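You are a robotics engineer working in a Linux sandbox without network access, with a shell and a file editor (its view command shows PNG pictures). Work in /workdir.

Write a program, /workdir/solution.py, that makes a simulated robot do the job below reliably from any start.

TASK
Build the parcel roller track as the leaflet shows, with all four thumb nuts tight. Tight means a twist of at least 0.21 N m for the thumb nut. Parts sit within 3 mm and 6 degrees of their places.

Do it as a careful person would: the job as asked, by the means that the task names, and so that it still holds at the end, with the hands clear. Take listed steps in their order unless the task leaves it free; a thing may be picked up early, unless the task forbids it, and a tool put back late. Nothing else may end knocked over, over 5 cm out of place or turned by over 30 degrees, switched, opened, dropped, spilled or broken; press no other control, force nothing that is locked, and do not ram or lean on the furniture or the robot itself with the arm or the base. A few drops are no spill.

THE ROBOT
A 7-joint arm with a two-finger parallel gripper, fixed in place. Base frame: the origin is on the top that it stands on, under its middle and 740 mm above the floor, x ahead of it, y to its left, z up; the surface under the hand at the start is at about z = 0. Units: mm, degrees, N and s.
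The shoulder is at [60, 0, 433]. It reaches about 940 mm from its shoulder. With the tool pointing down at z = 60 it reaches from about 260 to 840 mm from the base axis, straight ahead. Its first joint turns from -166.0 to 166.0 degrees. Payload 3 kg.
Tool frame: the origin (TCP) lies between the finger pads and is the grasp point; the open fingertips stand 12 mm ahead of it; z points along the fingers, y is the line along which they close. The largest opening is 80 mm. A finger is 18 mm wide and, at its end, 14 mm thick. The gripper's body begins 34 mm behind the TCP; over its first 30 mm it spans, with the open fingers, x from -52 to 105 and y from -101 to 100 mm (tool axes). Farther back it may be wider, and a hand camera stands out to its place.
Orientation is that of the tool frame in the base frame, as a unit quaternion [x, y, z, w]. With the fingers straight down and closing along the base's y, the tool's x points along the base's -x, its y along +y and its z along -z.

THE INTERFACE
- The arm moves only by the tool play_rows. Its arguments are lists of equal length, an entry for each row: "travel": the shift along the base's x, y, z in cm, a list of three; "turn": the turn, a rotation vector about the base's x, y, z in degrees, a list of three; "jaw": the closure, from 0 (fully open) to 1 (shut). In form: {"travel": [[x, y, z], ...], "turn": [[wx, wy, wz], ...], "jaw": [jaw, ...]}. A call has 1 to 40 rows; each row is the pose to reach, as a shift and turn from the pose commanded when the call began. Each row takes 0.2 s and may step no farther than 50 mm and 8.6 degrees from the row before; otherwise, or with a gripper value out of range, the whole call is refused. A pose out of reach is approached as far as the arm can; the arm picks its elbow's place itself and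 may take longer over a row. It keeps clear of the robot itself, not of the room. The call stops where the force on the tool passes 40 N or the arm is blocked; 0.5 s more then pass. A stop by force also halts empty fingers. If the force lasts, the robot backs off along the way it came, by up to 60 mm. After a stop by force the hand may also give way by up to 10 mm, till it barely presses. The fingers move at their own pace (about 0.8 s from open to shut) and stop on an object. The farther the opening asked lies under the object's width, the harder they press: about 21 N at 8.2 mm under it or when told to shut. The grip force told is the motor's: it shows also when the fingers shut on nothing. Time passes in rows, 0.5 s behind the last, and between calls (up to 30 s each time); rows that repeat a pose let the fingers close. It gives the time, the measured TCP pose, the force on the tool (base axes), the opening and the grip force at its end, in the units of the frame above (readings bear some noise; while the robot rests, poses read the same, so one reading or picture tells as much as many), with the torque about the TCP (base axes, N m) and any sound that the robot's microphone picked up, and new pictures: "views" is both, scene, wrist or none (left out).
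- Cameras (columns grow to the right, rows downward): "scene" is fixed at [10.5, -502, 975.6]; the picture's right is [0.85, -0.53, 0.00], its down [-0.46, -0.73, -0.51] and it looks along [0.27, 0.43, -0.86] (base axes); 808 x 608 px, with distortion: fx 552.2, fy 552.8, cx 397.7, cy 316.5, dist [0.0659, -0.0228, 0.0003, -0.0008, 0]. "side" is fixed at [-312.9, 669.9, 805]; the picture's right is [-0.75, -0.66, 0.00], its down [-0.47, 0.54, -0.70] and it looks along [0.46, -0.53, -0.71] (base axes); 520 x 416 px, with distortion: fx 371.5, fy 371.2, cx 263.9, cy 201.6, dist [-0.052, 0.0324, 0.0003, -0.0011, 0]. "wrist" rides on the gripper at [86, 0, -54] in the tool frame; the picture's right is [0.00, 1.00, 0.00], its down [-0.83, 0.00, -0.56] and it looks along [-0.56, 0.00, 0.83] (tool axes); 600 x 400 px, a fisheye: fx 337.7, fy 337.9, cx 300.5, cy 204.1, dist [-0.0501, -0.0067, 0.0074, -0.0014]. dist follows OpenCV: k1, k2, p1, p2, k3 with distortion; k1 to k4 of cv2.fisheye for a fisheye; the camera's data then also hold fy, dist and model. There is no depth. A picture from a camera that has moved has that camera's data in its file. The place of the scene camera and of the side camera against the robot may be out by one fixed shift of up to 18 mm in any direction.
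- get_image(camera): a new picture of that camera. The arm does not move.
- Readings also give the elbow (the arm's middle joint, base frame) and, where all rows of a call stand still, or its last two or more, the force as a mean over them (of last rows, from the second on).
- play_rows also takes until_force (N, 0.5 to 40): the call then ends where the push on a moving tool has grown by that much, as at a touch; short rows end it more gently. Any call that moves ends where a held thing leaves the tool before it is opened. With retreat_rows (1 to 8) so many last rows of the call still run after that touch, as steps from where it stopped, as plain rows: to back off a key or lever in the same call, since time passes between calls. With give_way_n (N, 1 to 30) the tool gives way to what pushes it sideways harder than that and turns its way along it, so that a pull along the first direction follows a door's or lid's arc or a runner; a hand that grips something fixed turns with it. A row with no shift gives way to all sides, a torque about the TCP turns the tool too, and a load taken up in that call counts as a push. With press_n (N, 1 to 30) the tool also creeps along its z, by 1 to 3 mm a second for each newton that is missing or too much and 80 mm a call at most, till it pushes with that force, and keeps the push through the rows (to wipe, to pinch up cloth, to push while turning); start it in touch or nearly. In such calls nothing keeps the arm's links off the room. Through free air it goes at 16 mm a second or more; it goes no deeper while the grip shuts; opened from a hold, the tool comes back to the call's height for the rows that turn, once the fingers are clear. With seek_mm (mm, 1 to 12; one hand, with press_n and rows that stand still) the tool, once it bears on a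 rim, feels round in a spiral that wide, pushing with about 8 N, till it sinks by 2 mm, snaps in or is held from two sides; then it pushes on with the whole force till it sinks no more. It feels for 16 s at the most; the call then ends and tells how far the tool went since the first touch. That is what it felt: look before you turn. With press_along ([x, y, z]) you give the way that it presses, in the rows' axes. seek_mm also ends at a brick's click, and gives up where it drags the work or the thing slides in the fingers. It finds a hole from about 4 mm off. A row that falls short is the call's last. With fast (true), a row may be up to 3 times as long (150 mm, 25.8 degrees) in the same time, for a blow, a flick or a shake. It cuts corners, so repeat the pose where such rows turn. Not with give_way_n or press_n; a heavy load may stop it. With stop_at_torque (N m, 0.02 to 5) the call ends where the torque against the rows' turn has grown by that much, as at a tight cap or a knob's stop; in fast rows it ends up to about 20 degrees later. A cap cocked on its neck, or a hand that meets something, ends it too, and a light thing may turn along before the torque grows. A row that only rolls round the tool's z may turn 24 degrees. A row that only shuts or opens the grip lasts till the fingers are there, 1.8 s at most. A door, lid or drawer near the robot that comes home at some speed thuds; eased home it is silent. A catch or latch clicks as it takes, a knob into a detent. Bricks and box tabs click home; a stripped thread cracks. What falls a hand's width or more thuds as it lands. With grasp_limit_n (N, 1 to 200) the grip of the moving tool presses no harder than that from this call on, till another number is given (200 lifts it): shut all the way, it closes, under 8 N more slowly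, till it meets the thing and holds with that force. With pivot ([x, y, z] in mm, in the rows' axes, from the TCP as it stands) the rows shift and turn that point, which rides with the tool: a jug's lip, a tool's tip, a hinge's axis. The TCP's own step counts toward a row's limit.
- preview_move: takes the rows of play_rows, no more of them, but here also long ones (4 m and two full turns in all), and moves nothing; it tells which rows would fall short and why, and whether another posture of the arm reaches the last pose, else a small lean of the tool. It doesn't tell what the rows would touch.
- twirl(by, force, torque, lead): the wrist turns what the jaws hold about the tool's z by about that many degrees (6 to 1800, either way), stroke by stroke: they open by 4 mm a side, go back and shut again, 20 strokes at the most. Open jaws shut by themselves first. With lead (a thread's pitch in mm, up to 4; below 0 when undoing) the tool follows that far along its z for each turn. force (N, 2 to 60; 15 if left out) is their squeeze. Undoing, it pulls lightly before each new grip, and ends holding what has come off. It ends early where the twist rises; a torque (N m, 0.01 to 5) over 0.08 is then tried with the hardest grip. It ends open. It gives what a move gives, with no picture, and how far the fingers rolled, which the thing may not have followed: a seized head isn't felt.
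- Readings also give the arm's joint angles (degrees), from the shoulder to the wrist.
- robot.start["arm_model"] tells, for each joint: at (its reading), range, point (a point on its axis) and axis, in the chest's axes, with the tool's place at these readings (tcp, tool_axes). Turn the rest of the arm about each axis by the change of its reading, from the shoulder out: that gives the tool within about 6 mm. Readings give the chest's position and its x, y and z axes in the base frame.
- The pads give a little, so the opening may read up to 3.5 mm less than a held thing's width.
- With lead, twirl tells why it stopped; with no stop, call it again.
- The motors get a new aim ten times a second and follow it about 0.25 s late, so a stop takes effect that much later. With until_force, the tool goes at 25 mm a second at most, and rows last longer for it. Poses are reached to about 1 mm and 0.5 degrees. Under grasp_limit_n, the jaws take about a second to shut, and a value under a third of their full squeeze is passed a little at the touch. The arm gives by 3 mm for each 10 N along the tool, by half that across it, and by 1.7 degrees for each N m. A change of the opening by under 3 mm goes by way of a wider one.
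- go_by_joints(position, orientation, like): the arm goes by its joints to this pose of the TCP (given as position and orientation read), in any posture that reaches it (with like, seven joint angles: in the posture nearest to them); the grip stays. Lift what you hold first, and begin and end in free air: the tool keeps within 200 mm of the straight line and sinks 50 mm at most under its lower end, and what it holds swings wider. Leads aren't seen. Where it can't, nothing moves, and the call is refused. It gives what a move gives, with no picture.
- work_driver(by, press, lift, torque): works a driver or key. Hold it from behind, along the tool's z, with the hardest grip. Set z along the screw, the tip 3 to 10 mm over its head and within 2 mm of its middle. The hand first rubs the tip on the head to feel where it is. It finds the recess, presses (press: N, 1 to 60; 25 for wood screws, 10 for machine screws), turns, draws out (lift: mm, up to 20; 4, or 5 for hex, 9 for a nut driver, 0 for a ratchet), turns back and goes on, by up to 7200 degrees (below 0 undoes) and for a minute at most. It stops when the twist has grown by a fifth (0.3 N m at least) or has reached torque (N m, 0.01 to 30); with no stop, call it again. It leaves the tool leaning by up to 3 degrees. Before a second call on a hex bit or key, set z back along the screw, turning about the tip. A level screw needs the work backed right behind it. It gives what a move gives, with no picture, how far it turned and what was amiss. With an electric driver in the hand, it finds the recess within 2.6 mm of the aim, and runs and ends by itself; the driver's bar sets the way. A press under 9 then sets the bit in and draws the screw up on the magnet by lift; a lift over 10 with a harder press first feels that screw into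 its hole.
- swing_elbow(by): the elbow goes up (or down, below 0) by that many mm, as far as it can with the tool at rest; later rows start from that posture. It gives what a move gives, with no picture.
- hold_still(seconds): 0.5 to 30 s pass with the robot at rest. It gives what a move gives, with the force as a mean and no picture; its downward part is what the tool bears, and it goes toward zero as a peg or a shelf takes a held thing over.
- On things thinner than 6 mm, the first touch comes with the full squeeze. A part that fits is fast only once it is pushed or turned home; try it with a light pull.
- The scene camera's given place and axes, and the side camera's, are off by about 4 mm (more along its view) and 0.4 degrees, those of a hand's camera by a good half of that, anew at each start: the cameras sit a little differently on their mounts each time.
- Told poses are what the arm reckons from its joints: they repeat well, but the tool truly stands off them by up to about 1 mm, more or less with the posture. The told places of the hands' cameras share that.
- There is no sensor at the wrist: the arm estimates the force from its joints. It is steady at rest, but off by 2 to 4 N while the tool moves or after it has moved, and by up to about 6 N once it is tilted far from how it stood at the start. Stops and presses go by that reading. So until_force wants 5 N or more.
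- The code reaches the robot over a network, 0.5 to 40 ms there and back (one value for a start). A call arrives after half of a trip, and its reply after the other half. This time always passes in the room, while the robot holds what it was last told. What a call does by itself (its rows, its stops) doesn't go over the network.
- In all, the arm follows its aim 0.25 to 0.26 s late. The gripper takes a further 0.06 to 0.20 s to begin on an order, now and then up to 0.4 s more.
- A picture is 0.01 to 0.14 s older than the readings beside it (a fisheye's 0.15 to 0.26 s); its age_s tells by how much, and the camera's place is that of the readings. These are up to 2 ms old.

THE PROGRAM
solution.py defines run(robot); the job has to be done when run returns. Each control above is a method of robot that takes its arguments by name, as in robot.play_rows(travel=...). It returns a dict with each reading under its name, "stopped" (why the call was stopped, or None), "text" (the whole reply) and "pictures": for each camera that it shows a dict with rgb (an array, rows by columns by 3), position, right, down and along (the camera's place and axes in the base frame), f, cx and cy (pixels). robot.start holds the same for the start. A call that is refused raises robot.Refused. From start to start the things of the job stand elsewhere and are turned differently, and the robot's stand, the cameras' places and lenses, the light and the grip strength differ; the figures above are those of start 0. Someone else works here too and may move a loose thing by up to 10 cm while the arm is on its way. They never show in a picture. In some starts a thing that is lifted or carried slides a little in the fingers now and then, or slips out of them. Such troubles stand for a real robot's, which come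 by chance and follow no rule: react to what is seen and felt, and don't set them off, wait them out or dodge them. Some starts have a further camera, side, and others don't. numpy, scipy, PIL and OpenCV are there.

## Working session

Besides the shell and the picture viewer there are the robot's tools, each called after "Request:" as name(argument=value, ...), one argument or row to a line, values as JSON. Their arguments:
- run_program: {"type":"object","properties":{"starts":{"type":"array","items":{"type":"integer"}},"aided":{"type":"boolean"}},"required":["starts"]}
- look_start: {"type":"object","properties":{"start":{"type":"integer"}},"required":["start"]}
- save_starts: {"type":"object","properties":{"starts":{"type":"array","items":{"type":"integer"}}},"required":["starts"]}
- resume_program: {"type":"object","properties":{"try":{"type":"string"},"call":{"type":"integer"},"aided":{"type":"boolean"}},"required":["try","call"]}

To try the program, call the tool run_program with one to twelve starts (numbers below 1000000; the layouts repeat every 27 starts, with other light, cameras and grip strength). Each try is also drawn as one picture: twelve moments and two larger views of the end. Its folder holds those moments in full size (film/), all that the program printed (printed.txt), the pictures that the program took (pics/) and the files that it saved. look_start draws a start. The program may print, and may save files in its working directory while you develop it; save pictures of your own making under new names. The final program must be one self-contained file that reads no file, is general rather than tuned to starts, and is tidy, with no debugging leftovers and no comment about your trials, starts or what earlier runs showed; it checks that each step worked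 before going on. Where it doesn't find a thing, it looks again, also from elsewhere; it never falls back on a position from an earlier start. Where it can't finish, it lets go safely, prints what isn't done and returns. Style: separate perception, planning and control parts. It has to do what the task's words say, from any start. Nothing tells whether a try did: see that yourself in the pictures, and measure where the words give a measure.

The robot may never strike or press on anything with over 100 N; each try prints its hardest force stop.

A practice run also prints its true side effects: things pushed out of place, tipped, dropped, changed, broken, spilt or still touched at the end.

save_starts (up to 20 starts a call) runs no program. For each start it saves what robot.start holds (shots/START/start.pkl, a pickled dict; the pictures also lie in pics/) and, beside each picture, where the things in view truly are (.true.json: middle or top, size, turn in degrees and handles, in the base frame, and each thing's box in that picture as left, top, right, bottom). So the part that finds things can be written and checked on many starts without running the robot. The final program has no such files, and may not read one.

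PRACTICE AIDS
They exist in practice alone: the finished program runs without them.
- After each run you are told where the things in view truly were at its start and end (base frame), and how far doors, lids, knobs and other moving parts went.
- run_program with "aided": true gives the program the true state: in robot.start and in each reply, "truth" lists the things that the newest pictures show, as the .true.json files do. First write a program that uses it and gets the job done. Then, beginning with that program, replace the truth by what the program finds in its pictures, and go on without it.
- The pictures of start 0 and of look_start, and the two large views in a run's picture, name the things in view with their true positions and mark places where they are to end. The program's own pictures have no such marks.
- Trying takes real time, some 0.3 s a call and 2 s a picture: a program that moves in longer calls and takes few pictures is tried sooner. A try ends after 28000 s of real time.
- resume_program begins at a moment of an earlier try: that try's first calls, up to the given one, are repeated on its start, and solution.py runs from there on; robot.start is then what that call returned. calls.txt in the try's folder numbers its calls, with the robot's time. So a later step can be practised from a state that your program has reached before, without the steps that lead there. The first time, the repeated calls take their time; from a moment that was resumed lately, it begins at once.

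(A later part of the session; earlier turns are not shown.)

Request:
run_program(
  starts=[54,55,56,57,58,59,60,61,62],
)

```text
start 54: the program ran to its end; ended at 44 s after 30 calls; force stops 0; side effects: none; picture: runs/031_start54/film.png
truly, at the start (base frame, mm): track frame middle [315.0, 135.0, 45.0], turned -90.0 degrees; steel roller middle [93.0, 267.0, 15.0], turned 166.0 degrees; steel roller middle [260.0, 450.0, 23.0], turned 0.0 degrees; steel roller middle [65.0, 454.0, 15.0], turned -20.0 degrees; steel roller middle [360.0, 450.0, 23.0], turned 0.0 degrees; brake roller middle [460.0, 450.0, 23.0], turned 0.0 degrees; steel roller middle [410.0, 450.0, 23.0], turned 0.0 degrees; brake roller middle [606.0, 499.0, 15.0], turned 113.0 degrees; end stop middle [335.0, 590.0, 33.0], turned -90.0 degrees; keeper bar middle [370.0, -92.0, 20.0], turned 0.0 degrees; guide rail middle [370.0, -176.0, 24.0], turned 0.0 degrees; keeper bar middle [370.0, -134.0, 20.0], turned 0.0 degrees; guide rail middle [370.0, -218.0, 24.0], turned 0.0 degrees; spacer middle [612.0, -312.0, 10.0], turned 106.0 degrees; spacer middle [144.0, -360.0, 10.0], turned -75.0 degrees; spacer middle [347.0, -298.0, 18.0], turned 135.0 degrees
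truly, at the end (base frame, mm): track frame middle [315.0, 135.0, 45.0], turned -90.0 degrees; steel roller middle [93.0, 267.0, 15.0], turned 166.0 degrees; steel roller middle [260.0, 450.0, 23.0], turned 0.0 degrees; steel roller middle [65.0, 454.0, 15.0], turned -20.0 degrees; steel roller middle [360.0, 450.0, 23.0], turned 0.0 degrees; brake roller middle [460.0, 450.0, 23.0], turned 0.0 degrees; steel roller middle [410.0, 450.0, 23.0], turned 0.0 degrees; brake roller middle [606.0, 499.0, 15.0], turned 113.0 degrees; end stop middle [335.0, 590.0, 33.0], turned -90.0 degrees; keeper bar middle [370.0, -92.0, 20.0], turned 0.0 degrees; guide rail middle [370.0, -176.0, 24.0], turned 0.0 degrees; keeper bar middle [370.0, -134.0, 20.0], turned 0.0 degrees; guide rail middle [370.0, -218.0, 24.0], turned 0.0 degrees; spacer middle [612.0, -312.0, 10.0], turned 106.0 degrees; spacer middle [144.0, -360.0, 10.0], turned -75.0 degrees; spacer middle [347.0, -298.0, 18.0], turned 135.0 degrees

start 55: the program ran to its end; ended at 43 s after 30 calls; force stops 0; side effects: none; picture: runs/031_start55/film.png
truly, at the start (base frame, mm): track frame middle [302.0, 137.0, 45.0], turned -84.0 degrees; steel roller middle [328.0, 687.0, 15.0], turned -52.0 degrees; steel roller middle [158.0, 451.0, 15.0], turned 3.0 degrees; steel roller middle [310.0, 450.0, 23.0], turned 0.0 degrees; steel roller middle [360.0, 450.0, 23.0], turned 0.0 degrees; brake roller middle [460.0, 450.0, 23.0], turned 0.0 degrees; steel roller middle [410.0, 450.0, 23.0], turned 0.0 degrees; brake roller middle [516.0, 602.0, 15.0], turned 116.0 degrees; end stop middle [335.0, 590.0, 33.0], turned -90.0 degrees; keeper bar middle [370.0, -92.0, 20.0], turned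 0.0 degrees; guide rail middle [370.0, -176.0, 24.0], turned 0.0 degrees; keeper bar middle [370.0, -134.0, 20.0], turned 0.0 degrees; guide rail middle [369.0, -212.0, 24.0], turned 0.0 degrees; spacer middle [265.0, -311.0, 18.0], turned 62.0 degrees; spacer middle [236.0, -414.0, 10.0], turned 165.0 degrees; spacer middle [588.0, -301.0, 10.0], turned -62.0 degrees
truly, at the end (base frame, mm): track frame middle [302.0, 137.0, 45.0], turned -84.0 degrees; steel roller middle [328.0, 687.0, 15.0], turned -52.0 degrees; steel roller middle [158.0, 451.0, 15.0], turned 3.0 degrees; steel roller middle [310.0, 450.0, 23.0], turned 0.0 degrees; steel roller middle [360.0, 450.0, 23.0], turned 0.0 degrees; brake roller middle [460.0, 450.0, 23.0], turned 0.0 degrees; steel roller middle [410.0, 450.0, 23.0], turned 0.0 degrees; brake roller middle [516.0, 602.0, 15.0], turned 116.0 degrees; end stop middle [335.0, 590.0, 33.0], turned -90.0 degrees; keeper bar middle [370.0, -92.0, 20.0], turned 0.0 degrees; guide rail middle [370.0, -176.0, 24.0], turned 0.0 degrees; keeper bar middle [370.0, -134.0, 20.0], turned 0.0 degrees; guide rail middle [369.0, -212.0, 24.0], turned 0.0 degrees; spacer middle [265.0, -311.0, 18.0], turned 62.0 degrees; spacer middle [236.0, -414.0, 10.0], turned 165.0 degrees; spacer middle [588.0, -301.0, 10.0], turned -62.0 degrees

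start 56: the program ran to its end; ended at 45 s after 30 calls; force stops 0; side effects: none; picture: runs/031_start56/film.png
truly, at the start (base frame, mm): track frame middle [304.0, 156.0, 45.0], turned -91.0 degrees; steel roller middle [97.0, 322.0, 15.0], turned 7.0 degrees; steel roller middle [260.0, 450.0, 23.0], turned 0.0 degrees; steel roller middle [355.0, 693.0, 15.0], turned 78.0 degrees; steel roller middle [438.0, 267.0, 15.0], turned 177.0 degrees; brake roller middle [630.0, 504.0, 15.0], turned -7.0 degrees; steel roller middle [155.0, 331.0, 15.0], turned 0.0 degrees; brake roller middle [551.0, 451.0, 15.0], turned 0.0 degrees; end stop middle [335.0, 590.0, 33.0], turned -90.0 degrees; keeper bar middle [370.0, -92.0, 20.0], turned 0.0 degrees; guide rail middle [370.0, -176.0, 24.0], turned 0.0 degrees; keeper bar middle [370.0, -134.0, 20.0], turned 0.0 degrees; guide rail middle [370.0, -218.0, 24.0], turned 0.0 degrees; spacer middle [426.0, -3.0, 10.0], turned 100.0 degrees; spacer middle [595.0, -216.0, 10.0], turned 106.0 degrees; spacer middle [568.0, -269.0, 10.0], turned 56.0 degrees
truly, at the end (base frame, mm): track frame middle [304.0, 156.0, 45.0], turned -91.0 degrees; steel roller middle [97.0, 322.0, 15.0], turned 7.0 degrees; steel roller middle [260.0, 450.0, 23.0], turned 0.0 degrees; steel roller middle [355.0, 693.0, 15.0], turned 78.0 degrees; steel roller middle [438.0, 267.0, 15.0], turned 177.0 degrees; brake roller middle [630.0, 504.0, 15.0], turned -7.0 degrees; steel roller middle [155.0, 331.0, 15.0], turned 0.0 degrees; brake roller middle [551.0, 451.0, 15.0], turned 0.0 degrees; end stop middle [335.0, 590.0, 33.0], turned -90.0 degrees; keeper bar middle [370.0, -92.0, 20.0], turned 0.0 degrees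; guide rail middle [370.0, -176.0, 24.0], turned 0.0 degrees; keeper bar middle [370.0, -134.0, 20.0], turned 0.0 degrees; guide rail middle [370.0, -218.0, 24.0], turned 0.0 degrees; spacer middle [426.0, -3.0, 10.0], turned 100.0 degrees; spacer middle [595.0, -216.0, 10.0], turned 106.0 degrees; spacer middle [568.0, -269.0, 10.0], turned 56.0 degrees

start 57: the program ran to its end; ended at 43 s after 31 calls; force stops 0; side effects: none; picture: runs/031_start57/film.png
truly, at the start (base frame, mm): track frame middle [300.0, 245.0, 45.0], turned -90.0 degrees; steel roller middle [210.0, 550.0, 23.0], turned 0.0 degrees; steel roller middle [178.0, 730.0, 15.0], turned 88.0 degrees; steel roller middle [87.0, 337.0, 15.0], turned 52.0 degrees; steel roller middle [360.0, 550.0, 23.0], turned 0.0 degrees; brake roller middle [460.0, 550.0, 23.0], turned 0.0 degrees; steel roller middle [110.0, 522.0, 15.0], turned -170.0 degrees; brake roller middle [606.0, 568.0, 15.0], turned 28.0 degrees; end stop middle [335.0, 690.0, 33.0], turned -90.0 degrees; keeper bar middle [370.0, 8.0, 20.0], turned 0.0 degrees; guide rail middle [370.0, -82.0, 24.0], turned 0.0 degrees; keeper bar middle [370.0, -34.0, 20.0], turned 0.0 degrees; guide rail middle [370.0, -118.0, 24.0], turned 0.0 degrees; spacer middle [418.0, -216.0, 18.0], turned -76.0 degrees; spacer middle [330.0, -325.0, 10.0], turned -98.0 degrees; spacer middle [438.0, 167.0, 10.0], turned -141.0 degrees
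truly, at the end (base frame, mm): track frame middle [300.0, 245.0, 45.0], turned -90.0 degrees; steel roller middle [210.0, 550.0, 23.0], turned 0.0 degrees; steel roller middle [178.0, 730.0, 15.0], turned 88.0 degrees; steel roller middle [87.0, 337.0, 15.0], turned 52.0 degrees; steel roller middle [360.0, 550.0, 23.0], turned 0.0 degrees; brake roller middle [460.0, 550.0, 23.0], turned 0.0 degrees; steel roller middle [110.0, 522.0, 15.0], turned -170.0 degrees; brake roller middle [606.0, 568.0, 15.0], turned 28.0 degrees; end stop middle [335.0, 690.0, 33.0], turned -90.0 degrees; keeper bar middle [370.0, 8.0, 20.0], turned 0.0 degrees; guide rail middle [370.0, -82.0, 24.0], turned 0.0 degrees; keeper bar middle [370.0, -34.0, 20.0], turned 0.0 degrees; guide rail middle [370.0, -118.0, 24.0], turned 0.0 degrees; spacer middle [418.0, -216.0, 18.0], turned -76.0 degrees; spacer middle [330.0, -325.0, 10.0], turned -98.0 degrees; spacer middle [438.0, 167.0, 10.0], turned -141.0 degrees

start 58: the program ran to its end; ended at 49 s after 34 calls; force stops 0; side effects: none; picture: runs/031_start58/film.png
truly, at the start (base frame, mm): track frame middle [323.0, 265.0, 45.0], turned -88.0 degrees; steel roller middle [210.0, 550.0, 23.0], turned 0.0 degrees; steel roller middle [260.0, 550.0, 23.0], turned 0.0 degrees; steel roller middle [310.0, 550.0, 23.0], turned 0.0 degrees; steel roller middle [40.0, 582.0, 15.0], turned -52.0 degrees; brake roller middle [596.0, 611.0, 15.0], turned 41.0 degrees; steel roller middle [424.0, 646.0, 15.0], turned 81.0 degrees; brake roller middle [400.0, 756.0, 15.0], turned -62.0 degrees; end stop middle [335.0, 690.0, 33.0], turned -90.0 degrees; keeper bar middle [370.0, 8.0, 20.0], turned 0.0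 degrees; guide rail middle [370.0, -76.0, 24.0], turned 0.0 degrees; keeper bar middle [370.0, -34.0, 20.0], turned 0.0 degrees; guide rail middle [368.0, -116.0, 24.0], turned 0.0 degrees; spacer middle [309.0, -274.0, 10.0], turned 2.0 degrees; spacer middle [480.0, -190.0, 10.0], turned -157.0 degrees; spacer middle [375.0, -212.0, 18.0], turned -10.0 degrees
truly, at the end (base frame, mm): track frame middle [323.0, 265.0, 45.0], turned -88.0 degrees; steel roller middle [210.0, 550.0, 23.0], turned 0.0 degrees; steel roller middle [260.0, 550.0, 23.0], turned 0.0 degrees; steel roller middle [310.0, 550.0, 23.0], turned 0.0 degrees; steel roller middle [40.0, 582.0, 15.0], turned -52.0 degrees; brake roller middle [596.0, 611.0, 15.0], turned 41.0 degrees; steel roller middle [424.0, 646.0, 15.0], turned 81.0 degrees; brake roller middle [400.0, 756.0, 15.0], turned -62.0 degrees; end stop middle [335.0, 690.0, 33.0], turned -90.0 degrees; keeper bar middle [370.0, 8.0, 20.0], turned 0.0 degrees; guide rail middle [370.0, -76.0, 24.0], turned 0.0 degrees; keeper bar middle [370.0, -34.0, 20.0], turned 0.0 degrees; guide rail middle [368.0, -116.0, 24.0], turned 0.0 degrees; spacer middle [309.0, -274.0, 10.0], turned 2.0 degrees; spacer middle [480.0, -190.0, 10.0], turned -157.0 degrees; spacer middle [375.0, -212.0, 18.0], turned -10.0 degrees

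start 59: the program ran to its end; ended at 48 s after 33 calls; force stops 0; side effects: none; picture: runs/031_start59/film.png
truly, at the start (base frame, mm): track frame middle [252.0, 318.0, 45.0], turned -90.0 degrees; steel roller middle [17.0, 478.0, 15.0], turned -48.0 degrees; steel roller middle [159.0, 668.0, 22.0], turned -180.0 degrees; steel roller middle [260.0, 600.0, 23.0], turned 0.0 degrees; steel roller middle [310.0, 600.0, 23.0], turned 0.0 degrees; brake roller middle [556.0, 608.0, 15.0], turned 27.0 degrees; steel roller middle [360.0, 600.0, 23.0], turned 0.0 degrees; brake roller middle [460.0, 600.0, 23.0], turned 0.0 degrees; end stop middle [285.0, 740.0, 33.0], turned -90.0 degrees; keeper bar middle [320.0, 58.0, 20.0], turned 0.0 degrees; guide rail middle [320.0, -26.0, 24.0], turned 0.0 degrees; keeper bar middle [318.0, 16.0, 20.0], turned 2.0 degrees; guide rail middle [455.0, -72.0, 22.0], turned 0.0 degrees; spacer middle [190.0, -178.0, 18.0], turned -176.0 degrees; spacer middle [267.0, -213.0, 10.0], turned -31.0 degrees; spacer middle [490.0, -167.0, 10.0], turned 81.0 degrees
truly, at the end (base frame, mm): track frame middle [252.0, 318.0, 45.0], turned -90.0 degrees; steel roller middle [17.0, 478.0, 15.0], turned -48.0 degrees; steel roller middle [159.0, 668.0, 22.0], turned -180.0 degrees; steel roller middle [260.0, 600.0, 23.0], turned 0.0 degrees; steel roller middle [310.0, 600.0, 23.0], turned 0.0 degrees; brake roller middle [556.0, 608.0, 15.0], turned 27.0 degrees; steel roller middle [360.0, 600.0, 23.0], turned 0.0 degrees; brake roller middle [460.0, 600.0, 23.0], turned 0.0 degrees; end stop middle [285.0, 740.0, 33.0], turned -90.0 degrees; keeper bar middle [320.0, 58.0, 20.0], turned 0.0 degrees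; guide rail middle [320.0, -26.0, 24.0], turned 0.0 degrees; keeper bar middle [318.0, 16.0, 20.0], turned 2.0 degrees; guide rail middle [455.0, -72.0, 22.0], turned 0.0 degrees; spacer middle [190.0, -178.0, 18.0], turned -176.0 degrees; spacer middle [267.0, -213.0, 10.0], turned -31.0 degrees; spacer middle [490.0, -167.0, 10.0], turned 81.0 degrees

start 60: the program ran to its end; ended at 44 s after 31 calls; force stops 0; side effects: none; picture: runs/031_start60/film.png
truly, at the start (base frame, mm): track frame middle [342.0, 145.0, 45.0], turned -105.0 degrees; steel roller middle [210.0, 450.0, 23.0], turned 0.0 degrees; steel roller middle [29.0, 295.0, 15.0], turned 170.0 degrees; steel roller middle [310.0, 450.0, 23.0], turned 0.0 degrees; steel roller middle [462.0, 648.0, 15.0], turned -87.0 degrees; brake roller middle [460.0, 450.0, 23.0], turned 0.0 degrees; steel roller middle [410.0, 450.0, 23.0], turned 0.0 degrees; brake roller middle [594.0, 496.0, 15.0], turned -135.0 degrees; end stop middle [335.0, 590.0, 33.0], turned -90.0 degrees; keeper bar middle [370.0, -92.0, 20.0], turned 0.0 degrees; guide rail middle [370.0, -176.0, 24.0], turned 0.0 degrees; keeper bar middle [370.0, -134.0, 20.0], turned 0.0 degrees; guide rail middle [370.0, -220.0, 24.0], turned -3.0 degrees; spacer middle [343.0, -388.0, 10.0], turned 11.0 degrees; spacer middle [153.0, -351.0, 10.0], turned -67.0 degrees; spacer middle [97.0, -346.0, 10.0], turned 146.0 degrees
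truly, at the end (base frame, mm): track frame middle [342.0, 145.0, 45.0], turned -105.0 degrees; steel roller middle [210.0, 450.0, 23.0], turned 0.0 degrees; steel roller middle [29.0, 295.0, 15.0], turned 170.0 degrees; steel roller middle [310.0, 450.0, 23.0], turned 0.0 degrees; steel roller middle [462.0, 648.0, 15.0], turned -87.0 degrees; brake roller middle [460.0, 450.0, 23.0], turned 0.0 degrees; steel roller middle [410.0, 450.0, 23.0], turned 0.0 degrees; brake roller middle [594.0, 496.0, 15.0], turned -135.0 degrees; end stop middle [335.0, 590.0, 33.0], turned -90.0 degrees; keeper bar middle [370.0, -92.0, 20.0], turned 0.0 degrees; guide rail middle [370.0, -176.0, 24.0], turned 0.0 degrees; keeper bar middle [370.0, -134.0, 20.0], turned 0.0 degrees; guide rail middle [370.0, -220.0, 24.0], turned -3.0 degrees; spacer middle [343.0, -388.0, 10.0], turned 11.0 degrees; spacer middle [153.0, -351.0, 10.0], turned -67.0 degrees; spacer middle [97.0, -346.0, 10.0], turned 146.0 degrees

start 61: the program ran to its end; ended at 46 s after 32 calls; force stops 0; side effects: none; picture: runs/031_start61/film.png
truly, at the start (base frame, mm): track frame middle [308.0, 139.0, 45.0], turned -94.0 degrees; steel roller middle [227.0, 458.0, 23.0], turned 98.0 degrees; steel roller middle [85.0, 321.0, 15.0], turned -13.0 degrees; steel roller middle [289.0, 664.0, 15.0], turned -120.0 degrees; steel roller middle [578.0, 586.0, 15.0], turned 117.0 degrees; brake roller middle [460.0, 450.0, 23.0], turned 0.0 degrees; steel roller middle [410.0, 450.0, 23.0], turned 0.0 degrees; brake roller middle [626.0, 487.0, 15.0], turned -115.0 degrees; end stop middle [335.0, 590.0, 33.0], turned -90.0 degrees; keeper bar middle [370.0, -92.0, 20.0],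 turned 0.0 degrees; guide rail middle [370.0, -176.0, 24.0], turned 0.0 degrees; keeper bar middle [370.0, -134.0, 20.0], turned 0.0 degrees; guide rail middle [367.0, -225.0, 24.0], turned 0.0 degrees; spacer middle [384.0, -287.0, 18.0], turned 103.0 degrees; spacer middle [155.0, -418.0, 10.0], turned 16.0 degrees; spacer middle [369.0, -377.0, 10.0], turned -114.0 degrees
truly, at the end (base frame, mm): track frame middle [308.0, 139.0, 45.0], turned -94.0 degrees; steel roller middle [227.0, 458.0, 23.0], turned 98.0 degrees; steel roller middle [85.0, 321.0, 15.0], turned -13.0 degrees; steel roller middle [289.0, 664.0, 15.0], turned -120.0 degrees; steel roller middle [578.0, 586.0, 15.0], turned 117.0 degrees; brake roller middle [460.0, 450.0, 23.0], turned 0.0 degrees; steel roller middle [410.0, 450.0, 23.0], turned 0.0 degrees; brake roller middle [626.0, 487.0, 15.0], turned -115.0 degrees; end stop middle [335.0, 590.0, 33.0], turned -90.0 degrees; keeper bar middle [370.0, -92.0, 20.0], turned 0.0 degrees; guide rail middle [370.0, -176.0, 24.0], turned 0.0 degrees; keeper bar middle [370.0, -134.0, 20.0], turned 0.0 degrees; guide rail middle [367.0, -225.0, 24.0], turned 0.0 degrees; spacer middle [384.0, -287.0, 18.0], turned 103.0 degrees; spacer middle [155.0, -418.0, 10.0], turned 16.0 degrees; spacer middle [369.0, -377.0, 10.0], turned -114.0 degrees

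start 62: the program ran to its end; ended at 50 s after 33 calls; force stops 0; side effects: none; picture: runs/031_start62/film.png
truly, at the start (base frame, mm): track frame middle [312.0, 261.0, 45.0], turned -88.0 degrees; steel roller middle [210.0, 550.0, 23.0], turned 0.0 degrees; steel roller middle [385.0, 772.0, 15.0], turned -118.0 degrees; steel roller middle [119.0, 358.0, 15.0], turned -50.0 degrees; steel roller middle [360.0, 550.0, 23.0], turned 0.0 degrees; brake roller middle [460.0, 550.0, 23.0], turned 0.0 degrees; steel roller middle [410.0, 550.0, 23.0], turned 0.0 degrees; brake roller middle [510.0, 550.0, 23.0], turned 0.0 degrees; end stop middle [335.0, 690.0, 33.0], turned -90.0 degrees; keeper bar middle [370.0, 8.0, 20.0], turned 0.0 degrees; guide rail middle [370.0, -76.0, 24.0], turned 0.0 degrees; keeper bar middle [370.0, -34.0, 20.0], turned 0.0 degrees; guide rail middle [370.0, -118.0, 24.0], turned 0.0 degrees; spacer middle [239.0, -270.0, 10.0], turned -134.0 degrees; spacer middle [585.0, -91.0, 10.0], turned -173.0 degrees; spacer middle [566.0, -206.0, 10.0], turned 49.0 degrees
truly, at the end (base frame, mm): track frame middle [312.0, 261.0, 45.0], turned -88.0 degrees; steel roller middle [210.0, 550.0, 23.0], turned 0.0 degrees; steel roller middle [385.0, 772.0, 15.0], turned -118.0 degrees; steel roller middle [119.0, 358.0, 15.0], turned -50.0 degrees; steel roller middle [360.0, 550.0, 23.0], turned 0.0 degrees; brake roller middle [460.0, 550.0, 23.0], turned 0.0 degrees; steel roller middle [410.0, 550.0, 23.0], turned 0.0 degrees; brake roller middle [510.0, 550.0, 23.0], turned 0.0 degrees; end stop middle [335.0, 690.0, 33.0], turned -90.0 degrees; keeper bar middle [370.0, 8.0, 20.0], turned 0.0 degrees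; guide rail middle [370.0, -76.0, 24.0], turned 0.0 degrees; keeper bar middle [370.0, -34.0, 20.0], turned 0.0 degrees; guide rail middle [370.0, -118.0, 24.0], turned 0.0 degrees; spacer middle [239.0, -270.0, 10.0], turned -134.0 degrees; spacer middle [585.0, -91.0, 10.0], turned -173.0 degrees; spacer middle [566.0, -206.0, 10.0], turned 49.0 degrees
```

```bash
ls /workdir/runs | tail -9; cd /workdir/dev
```

```text
031_start54
031_start55
031_start56
031_start57
031_start58
031_start59
031_start60
031_start61
031_start62
```

Request:
run_program(
  starts=[63,64,65,66,67,68,69,70,71],
)

```text
start 63: the program ran to its end; ended at 46 s after 31 calls; force stops 0; side effects: none; picture: runs/032_start63/film.png
truly, at the start (base frame, mm): track frame middle [297.0, 170.0, 45.0], turned -91.0 degrees; steel roller middle [210.0, 450.0, 23.0], turned 0.0 degrees; steel roller middle [260.0, 450.0, 23.0], turned 0.0 degrees; steel roller middle [310.0, 450.0, 23.0], turned 0.0 degrees; steel roller middle [85.0, 420.0, 15.0], turned -158.0 degrees; brake roller middle [611.0, 493.0, 15.0], turned 35.0 degrees; steel roller middle [410.0, 450.0, 23.0], turned 0.0 degrees; brake roller middle [336.0, 668.0, 15.0], turned 60.0 degrees; end stop middle [335.0, 590.0, 33.0], turned -90.0 degrees; keeper bar middle [370.0, -92.0, 20.0], turned 0.0 degrees; guide rail middle [370.0, -176.0, 24.0], turned 0.0 degrees; keeper bar middle [369.0, -134.0, 20.0], turned 0.0 degrees; guide rail middle [410.0, -232.0, 24.0], turned 178.0 degrees; spacer middle [500.0, -364.0, 10.0], turned -7.0 degrees; spacer middle [192.0, -287.0, 10.0], turned 145.0 degrees; spacer middle [510.0, -313.0, 10.0], turned -72.0 degrees
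truly, at the end (base frame, mm): track frame middle [297.0, 170.0, 45.0], turned -91.0 degrees; steel roller middle [210.0, 450.0, 23.0], turned 0.0 degrees; steel roller middle [260.0, 450.0, 23.0], turned 0.0 degrees; steel roller middle [310.0, 450.0, 23.0], turned 0.0 degrees; steel roller middle [85.0, 420.0, 15.0], turned -158.0 degrees; brake roller middle [611.0, 493.0, 15.0], turned 35.0 degrees; steel roller middle [410.0, 450.0, 23.0], turned 0.0 degrees; brake roller middle [336.0, 668.0, 15.0], turned 60.0 degrees; end stop middle [335.0, 590.0, 33.0], turned -90.0 degrees; keeper bar middle [370.0, -92.0, 20.0], turned 0.0 degrees; guide rail middle [370.0, -176.0, 24.0], turned 0.0 degrees; keeper bar middle [369.0, -134.0, 20.0], turned 0.0 degrees; guide rail middle [410.0, -232.0, 24.0], turned 178.0 degrees; spacer middle [500.0, -364.0, 10.0], turned -7.0 degrees; spacer middle [192.0, -287.0, 10.0], turned 145.0 degrees; spacer middle [510.0, -313.0, 10.0], turned -72.0 degrees

start 64: the program ran to its end; ended at 45 s after 31 calls; force stops 0; side effects: none; picture: runs/032_start64/film.png
truly, at the start (base frame, mm): track frame middle [355.0, 147.0, 45.0], turned -93.0 degrees; steel roller middle [49.0, 496.0, 15.0], turned -163.0 degrees; steel roller middle [201.0, 700.0, 15.0], turned -89.0 degrees; steel roller middle [310.0, 450.0, 23.0], turned 0.0 degrees; steel roller middle [111.0, 317.0, 15.0], turned 3.0 degrees; brake roller middle [461.0, 473.0, 23.0], turned 2.0 degrees; steel roller middle [409.0, 439.0, 23.0], turned 0.0 degrees; brake roller middle [550.0, 462.0, 15.0], turned 2.0 degrees; end stop middle [335.0, 590.0, 33.0], turned -90.0 degrees; keeper bar middle [375.0, -93.0, 20.0], turned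 0.0 degrees; guide rail middle [370.0, -176.0, 24.0], turned 0.0 degrees; keeper bar middle [368.0, -132.0, 20.0], turned 1.0 degrees; guide rail middle [370.0, -218.0, 24.0], turned 0.0 degrees; spacer middle [302.0, -294.0, 18.0], turned -155.0 degrees; spacer middle [353.0, -295.0, 18.0], turned -86.0 degrees; spacer middle [415.0, -400.0, 10.0], turned -72.0 degrees
truly, at the end (base frame, mm): track frame middle [355.0, 147.0, 45.0], turned -93.0 degrees; steel roller middle [49.0, 496.0, 15.0], turned -163.0 degrees; steel roller middle [201.0, 700.0, 15.0], turned -89.0 degrees; steel roller middle [310.0, 450.0, 23.0], turned 0.0 degrees; steel roller middle [111.0, 317.0, 15.0], turned 3.0 degrees; brake roller middle [461.0, 473.0, 23.0], turned 2.0 degrees; steel roller middle [409.0, 439.0, 23.0], turned 0.0 degrees; brake roller middle [550.0, 462.0, 15.0], turned 2.0 degrees; end stop middle [335.0, 590.0, 33.0], turned -90.0 degrees; keeper bar middle [375.0, -93.0, 20.0], turned 0.0 degrees; guide rail middle [370.0, -176.0, 24.0], turned 0.0 degrees; keeper bar middle [368.0, -132.0, 20.0], turned 1.0 degrees; guide rail middle [370.0, -218.0, 24.0], turned 0.0 degrees; spacer middle [302.0, -294.0, 18.0], turned -155.0 degrees; spacer middle [353.0, -295.0, 18.0], turned -86.0 degrees; spacer middle [415.0, -400.0, 10.0], turned -72.0 degrees

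start 65: the program ran to its end; ended at 43 s after 31 calls; force stops 0; side effects: none; picture: runs/032_start65/film.png
truly, at the start (base frame, mm): track frame middle [300.0, 245.0, 45.0], turned -90.0 degrees; steel roller middle [302.0, 782.0, 15.0], turned 124.0 degrees; steel roller middle [48.0, 583.0, 15.0], turned -2.0 degrees; steel roller middle [310.0, 550.0, 23.0], turned 0.0 degrees; steel roller middle [360.0, 550.0, 23.0], turned 0.0 degrees; brake roller middle [602.0, 558.0, 15.0], turned -151.0 degrees; steel roller middle [96.0, 375.0, 15.0], turned 130.0 degrees; brake roller middle [510.0, 550.0, 23.0], turned 0.0 degrees; end stop middle [335.0, 690.0, 33.0], turned -90.0 degrees; keeper bar middle [370.0, 8.0, 20.0], turned 0.0 degrees; guide rail middle [370.0, -76.0, 24.0], turned 0.0 degrees; keeper bar middle [370.0, -34.0, 20.0], turned 0.0 degrees; guide rail middle [371.0, -119.0, 24.0], turned 1.0 degrees; spacer middle [346.0, -175.0, 18.0], turned 178.0 degrees; spacer middle [266.0, -321.0, 10.0], turned 90.0 degrees; spacer middle [392.0, -223.0, 18.0], turned -159.0 degrees
truly, at the end (base frame, mm): track frame middle [300.0, 245.0, 45.0], turned -90.0 degrees; steel roller middle [302.0, 782.0, 15.0], turned 124.0 degrees; steel roller middle [48.0, 583.0, 15.0], turned -2.0 degrees; steel roller middle [310.0, 550.0, 23.0], turned 0.0 degrees; steel roller middle [360.0, 550.0, 23.0], turned 0.0 degrees; brake roller middle [602.0, 558.0, 15.0], turned -151.0 degrees; steel roller middle [96.0, 375.0, 15.0], turned 130.0 degrees; brake roller middle [510.0, 550.0, 23.0], turned 0.0 degrees; end stop middle [335.0, 690.0, 33.0], turned -90.0 degrees; keeper bar middle [370.0, 8.0, 20.0], turned 0.0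 degrees; guide rail middle [370.0, -76.0, 24.0], turned 0.0 degrees; keeper bar middle [370.0, -34.0, 20.0], turned 0.0 degrees; guide rail middle [371.0, -119.0, 24.0], turned 1.0 degrees; spacer middle [346.0, -175.0, 18.0], turned 178.0 degrees; spacer middle [266.0, -321.0, 10.0], turned 90.0 degrees; spacer middle [392.0, -223.0, 18.0], turned -159.0 degrees

start 66: the program ran to its end; ended at 49 s after 32 calls; force stops 0; side effects: none; picture: runs/032_start66/film.png
truly, at the start (base frame, mm): track frame middle [283.0, 353.0, 45.0], turned -86.0 degrees; steel roller middle [91.0, 635.0, 15.0], turned 21.0 degrees; steel roller middle [83.0, 461.0, 15.0], turned -25.0 degrees; steel roller middle [310.0, 650.0, 23.0], turned 0.0 degrees; steel roller middle [360.0, 650.0, 23.0], turned 0.0 degrees; brake roller middle [460.0, 650.0, 23.0], turned 0.0 degrees; steel roller middle [410.0, 650.0, 23.0], turned 0.0 degrees; brake roller middle [510.0, 650.0, 23.0], turned 0.0 degrees; end stop middle [335.0, 790.0, 33.0], turned -90.0 degrees; keeper bar middle [367.0, 108.0, 20.0], turned 1.0 degrees; guide rail middle [370.0, 24.0, 24.0], turned 0.0 degrees; keeper bar middle [370.0, 66.0, 20.0], turned 0.0 degrees; guide rail middle [370.0, -18.0, 24.0], turned 0.0 degrees; spacer middle [442.0, 195.0, 10.0], turned 117.0 degrees; spacer middle [582.0, -111.0, 10.0], turned -138.0 degrees; spacer middle [448.0, -89.0, 18.0], turned 78.0 degrees
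truly, at the end (base frame, mm): track frame middle [283.0, 353.0, 45.0], turned -86.0 degrees; steel roller middle [91.0, 635.0, 15.0], turned 21.0 degrees; steel roller middle [83.0, 461.0, 15.0], turned -25.0 degrees; steel roller middle [310.0, 650.0, 23.0], turned 0.0 degrees; steel roller middle [360.0, 650.0, 23.0], turned 0.0 degrees; brake roller middle [460.0, 650.0, 23.0], turned 0.0 degrees; steel roller middle [410.0, 650.0, 23.0], turned 0.0 degrees; brake roller middle [510.0, 650.0, 23.0], turned 0.0 degrees; end stop middle [335.0, 790.0, 33.0], turned -90.0 degrees; keeper bar middle [367.0, 108.0, 20.0], turned 1.0 degrees; guide rail middle [370.0, 24.0, 24.0], turned 0.0 degrees; keeper bar middle [370.0, 66.0, 20.0], turned 0.0 degrees; guide rail middle [370.0, -18.0, 24.0], turned 0.0 degrees; spacer middle [442.0, 195.0, 10.0], turned 117.0 degrees; spacer middle [582.0, -111.0, 10.0], turned -138.0 degrees; spacer middle [448.0, -89.0, 18.0], turned 78.0 degrees

start 67: the program ran to its end; ended at 48 s after 33 calls; force stops 0; side effects: none; picture: runs/032_start67/film.png
truly, at the start (base frame, mm): track frame middle [446.0, 47.0, 45.0], turned -136.0 degrees; steel roller middle [347.0, 318.0, 15.0], turned 178.0 degrees; steel roller middle [635.0, 268.0, 23.0], turned -45.0 degrees; steel roller middle [679.0, 240.0, 23.0], turned -45.0 degrees; steel roller middle [714.0, 205.0, 23.0], turned -45.0 degrees; brake roller middle [785.0, 134.0, 23.0], turned -45.0 degrees; steel roller middle [750.0, 170.0, 23.0], turned -45.0 degrees; brake roller middle [621.0, -8.0, 15.0], turned -36.0 degrees; end stop middle [795.0, 322.0, 33.0], turned -135.0 degrees; keeper bar middle [338.0, -185.0, 20.0], turned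 -45.0 degrees; guide rail middle [279.0, -245.0, 24.0], turned -45.0 degrees; keeper bar middle [308.0, -215.0, 20.0], turned -45.0 degrees; guide rail middle [249.0, -274.0, 24.0], turned -45.0 degrees; spacer middle [179.0, -471.0, 10.0], turned 77.0 degrees; spacer middle [124.0, -406.0, 10.0], turned -130.0 degrees; spacer middle [3.0, -289.0, 10.0], turned -107.0 degrees
truly, at the end (base frame, mm): track frame middle [446.0, 47.0, 45.0], turned -136.0 degrees; steel roller middle [347.0, 318.0, 15.0], turned 178.0 degrees; steel roller middle [635.0, 268.0, 23.0], turned -45.0 degrees; steel roller middle [679.0, 240.0, 23.0], turned -45.0 degrees; steel roller middle [714.0, 205.0, 23.0], turned -45.0 degrees; brake roller middle [785.0, 134.0, 23.0], turned -45.0 degrees; steel roller middle [750.0, 170.0, 23.0], turned -45.0 degrees; brake roller middle [621.0, -8.0, 15.0], turned -36.0 degrees; end stop middle [795.0, 322.0, 33.0], turned -135.0 degrees; keeper bar middle [338.0, -185.0, 20.0], turned -45.0 degrees; guide rail middle [279.0, -245.0, 24.0], turned -45.0 degrees; keeper bar middle [308.0, -215.0, 20.0], turned -45.0 degrees; guide rail middle [249.0, -274.0, 24.0], turned -45.0 degrees; spacer middle [179.0, -471.0, 10.0], turned 77.0 degrees; spacer middle [124.0, -406.0, 10.0], turned -130.0 degrees; spacer middle [3.0, -289.0, 10.0], turned -107.0 degrees

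start 68: the program ran to its end; ended at 45 s after 32 calls; force stops 0; side effects: none; picture: runs/032_start68/film.png
truly, at the start (base frame, mm): track frame middle [346.0, 317.0, 45.0], turned -89.0 degrees; steel roller middle [74.0, 623.0, 15.0], turned 78.0 degrees; steel roller middle [147.0, 755.0, 15.0], turned 163.0 degrees; steel roller middle [17.0, 349.0, 15.0], turned -82.0 degrees; steel roller middle [360.0, 600.0, 23.0], turned 0.0 degrees; brake roller middle [460.0, 600.0, 23.0], turned 0.0 degrees; steel roller middle [410.0, 600.0, 23.0], turned 0.0 degrees; brake roller middle [577.0, 662.0, 15.0], turned 60.0 degrees; end stop middle [335.0, 740.0, 33.0], turned -90.0 degrees; keeper bar middle [370.0, 58.0, 20.0], turned 0.0 degrees; guide rail middle [370.0, -26.0, 24.0], turned 0.0 degrees; keeper bar middle [370.0, 16.0, 20.0], turned 0.0 degrees; guide rail middle [371.0, -65.0, 24.0], turned 0.0 degrees; spacer middle [334.0, -156.0, 18.0], turned -120.0 degrees; spacer middle [194.0, -157.0, 10.0], turned 23.0 degrees; spacer middle [274.0, -255.0, 10.0], turned -156.0 degrees
truly, at the end (base frame, mm): track frame middle [346.0, 317.0, 45.0], turned -89.0 degrees; steel roller middle [74.0, 623.0, 15.0], turned 78.0 degrees; steel roller middle [147.0, 755.0, 15.0], turned 163.0 degrees; steel roller middle [17.0, 349.0, 15.0], turned -82.0 degrees; steel roller middle [360.0, 600.0, 23.0], turned 0.0 degrees; brake roller middle [460.0, 600.0, 23.0], turned 0.0 degrees; steel roller middle [410.0, 600.0, 23.0], turned 0.0 degrees; brake roller middle [577.0, 662.0, 15.0], turned 60.0 degrees; end stop middle [335.0, 740.0, 33.0], turned -90.0 degrees; keeper bar middle [370.0, 58.0, 20.0], turned 0.0 degrees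; guide rail middle [370.0, -26.0, 24.0], turned 0.0 degrees; keeper bar middle [370.0, 16.0, 20.0], turned 0.0 degrees; guide rail middle [371.0, -65.0, 24.0], turned 0.0 degrees; spacer middle [334.0, -156.0, 18.0], turned -120.0 degrees; spacer middle [194.0, -157.0, 10.0], turned 23.0 degrees; spacer middle [274.0, -255.0, 10.0], turned -156.0 degrees

start 69: the program ran to its end; ended at 41 s after 30 calls; force stops 0; side effects: none; picture: runs/032_start69/film.png
truly, at the start (base frame, mm): track frame middle [346.0, 138.0, 45.0], turned -94.0 degrees; steel roller middle [210.0, 448.0, 23.0], turned 0.0 degrees; steel roller middle [260.0, 450.0, 23.0], turned 0.0 degrees; steel roller middle [310.0, 450.0, 23.0], turned 0.0 degrees; steel roller middle [128.0, 433.0, 15.0], turned -4.0 degrees; brake roller middle [460.0, 450.0, 23.0], turned 0.0 degrees; steel roller middle [236.0, 655.0, 15.0], turned -87.0 degrees; brake roller middle [585.0, 422.0, 19.0], turned 69.0 degrees; end stop middle [335.0, 590.0, 33.0], turned -90.0 degrees; keeper bar middle [370.0, -92.0, 20.0], turned 0.0 degrees; guide rail middle [370.0, -176.0, 24.0], turned 0.0 degrees; keeper bar middle [370.0, -134.0, 20.0], turned 0.0 degrees; guide rail middle [370.0, -218.0, 24.0], turned 0.0 degrees; spacer middle [563.0, -368.0, 10.0], turned -103.0 degrees; spacer middle [175.0, -411.0, 10.0], turned 140.0 degrees; spacer middle [458.0, -414.0, 10.0], turned 42.0 degrees
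truly, at the end (base frame, mm): track frame middle [346.0, 138.0, 45.0], turned -94.0 degrees; steel roller middle [210.0, 448.0, 23.0], turned 0.0 degrees; steel roller middle [260.0, 450.0, 23.0], turned 0.0 degrees; steel roller middle [310.0, 450.0, 23.0], turned 0.0 degrees; steel roller middle [128.0, 433.0, 15.0], turned -4.0 degrees; brake roller middle [460.0, 450.0, 23.0], turned 0.0 degrees; steel roller middle [236.0, 655.0, 15.0], turned -87.0 degrees; brake roller middle [585.0, 422.0, 19.0], turned 69.0 degrees; end stop middle [335.0, 590.0, 33.0], turned -90.0 degrees; keeper bar middle [370.0, -92.0, 20.0], turned 0.0 degrees; guide rail middle [370.0, -176.0, 24.0], turned 0.0 degrees; keeper bar middle [370.0, -134.0, 20.0], turned 0.0 degrees; guide rail middle [370.0, -218.0, 24.0], turned 0.0 degrees; spacer middle [563.0, -368.0, 10.0], turned -103.0 degrees; spacer middle [175.0, -411.0, 10.0], turned 140.0 degrees; spacer middle [458.0, -414.0, 10.0], turned 42.0 degrees

start 70: the program ran to its end; ended at 51 s after 34 calls; force stops 0; side effects: none; picture: runs/032_start70/film.png
truly, at the start (base frame, mm): track frame middle [317.0, 302.0, 45.0], turned -96.0 degrees; steel roller middle [151.0, 666.0, 15.0], turned 16.0 degrees; steel roller middle [119.0, 278.0, 15.0], turned -36.0 degrees; steel roller middle [310.0, 600.0, 23.0], turned 0.0 degrees; steel roller middle [360.0, 600.0, 23.0], turned 0.0 degrees; brake roller middle [460.0, 600.0, 23.0], turned 0.0 degrees; steel roller middle [410.0, 600.0, 23.0], turned 0.0 degrees; brake roller middle [510.0, 600.0, 23.0], turned 0.0 degrees; end stop middle [335.0, 740.0, 33.0], turned -90.0 degrees; keeper bar middle [370.0, 58.0, 20.0], turned 0.0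 degrees; guide rail middle [370.0, -26.0, 24.0], turned 0.0 degrees; keeper bar middle [370.0, 16.0, 20.0], turned 0.0 degrees; guide rail middle [367.0, -78.0, 24.0], turned -1.0 degrees; spacer middle [464.0, -215.0, 10.0], turned -131.0 degrees; spacer middle [405.0, -161.0, 18.0], turned -170.0 degrees; spacer middle [376.0, -257.0, 10.0], turned 160.0 degrees
truly, at the end (base frame, mm): track frame middle [317.0, 302.0, 45.0], turned -96.0 degrees; steel roller middle [151.0, 666.0, 15.0], turned 16.0 degrees; steel roller middle [119.0, 278.0, 15.0], turned -36.0 degrees; steel roller middle [310.0, 600.0, 23.0], turned 0.0 degrees; steel roller middle [360.0, 600.0, 23.0], turned 0.0 degrees; brake roller middle [460.0, 600.0, 23.0], turned 0.0 degrees; steel roller middle [410.0, 600.0, 23.0], turned 0.0 degrees; brake roller middle [510.0, 600.0, 23.0], turned 0.0 degrees; end stop middle [335.0, 740.0, 33.0], turned -90.0 degrees; keeper bar middle [370.0, 58.0, 20.0], turned 0.0 degrees; guide rail middle [370.0, -26.0, 24.0], turned 0.0 degrees; keeper bar middle [370.0, 16.0, 20.0], turned 0.0 degrees; guide rail middle [367.0, -78.0, 24.0], turned -1.0 degrees; spacer middle [464.0, -215.0, 10.0], turned -131.0 degrees; spacer middle [405.0, -161.0, 18.0], turned -170.0 degrees; spacer middle [376.0, -257.0, 10.0], turned 160.0 degrees

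start 71: the program ran to its end; ended at 51 s after 34 calls; force stops 0; side effects: none; picture: runs/032_start71/film.png
truly, at the start (base frame, mm): track frame middle [285.0, 214.0, 45.0], turned 92.0 degrees; steel roller middle [67.0, 543.0, 15.0], turned 69.0 degrees; steel roller middle [40.0, 277.0, 15.0], turned -58.0 degrees; steel roller middle [260.0, 500.0, 23.0], turned 0.0 degrees; steel roller middle [540.0, 509.0, 19.0], turned 99.0 degrees; brake roller middle [410.0, 500.0, 23.0], turned 0.0 degrees; steel roller middle [360.0, 500.0, 23.0], turned 0.0 degrees; brake roller middle [483.0, 657.0, 15.0], turned 104.0 degrees; end stop middle [285.0, 640.0, 33.0], turned -90.0 degrees; keeper bar middle [318.0, -47.0, 20.0], turned 0.0 degrees; guide rail middle [320.0, -126.0, 24.0], turned 0.0 degrees; keeper bar middle [320.0, -84.0, 20.0], turned 0.0 degrees; guide rail middle [320.0, -168.0, 24.0], turned 0.0 degrees; spacer middle [245.0, -351.0, 10.0], turned 91.0 degrees; spacer middle [591.0, -175.0, 10.0], turned 98.0 degrees; spacer middle [106.0, -280.0, 10.0], turned 82.0 degrees
truly, at the end (base frame, mm): track frame middle [285.0, 214.0, 45.0], turned 92.0 degrees; steel roller middle [67.0, 543.0, 15.0], turned 69.0 degrees; steel roller middle [40.0, 277.0, 15.0], turned -58.0 degrees; steel roller middle [260.0, 500.0, 23.0], turned 0.0 degrees; steel roller middle [540.0, 509.0, 19.0], turned 99.0 degrees; brake roller middle [410.0, 500.0, 23.0], turned 0.0 degrees; steel roller middle [360.0, 500.0, 23.0], turned 0.0 degrees; brake roller middle [483.0, 657.0, 15.0], turned 104.0 degrees; end stop middle [285.0, 640.0, 33.0], turned -90.0 degrees; keeper bar middle [318.0, -47.0, 20.0], turned 0.0 degrees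; guide rail middle [320.0, -126.0, 24.0], turned 0.0 degrees; keeper bar middle [320.0, -84.0, 20.0], turned 0.0 degrees; guide rail middle [320.0, -168.0, 24.0], turned 0.0 degrees; spacer middle [245.0, -351.0, 10.0], turned 91.0 degrees; spacer middle [591.0, -175.0, 10.0], turned 98.0 degrees; spacer middle [106.0, -280.0, 10.0], turned 82.0 degrees
```

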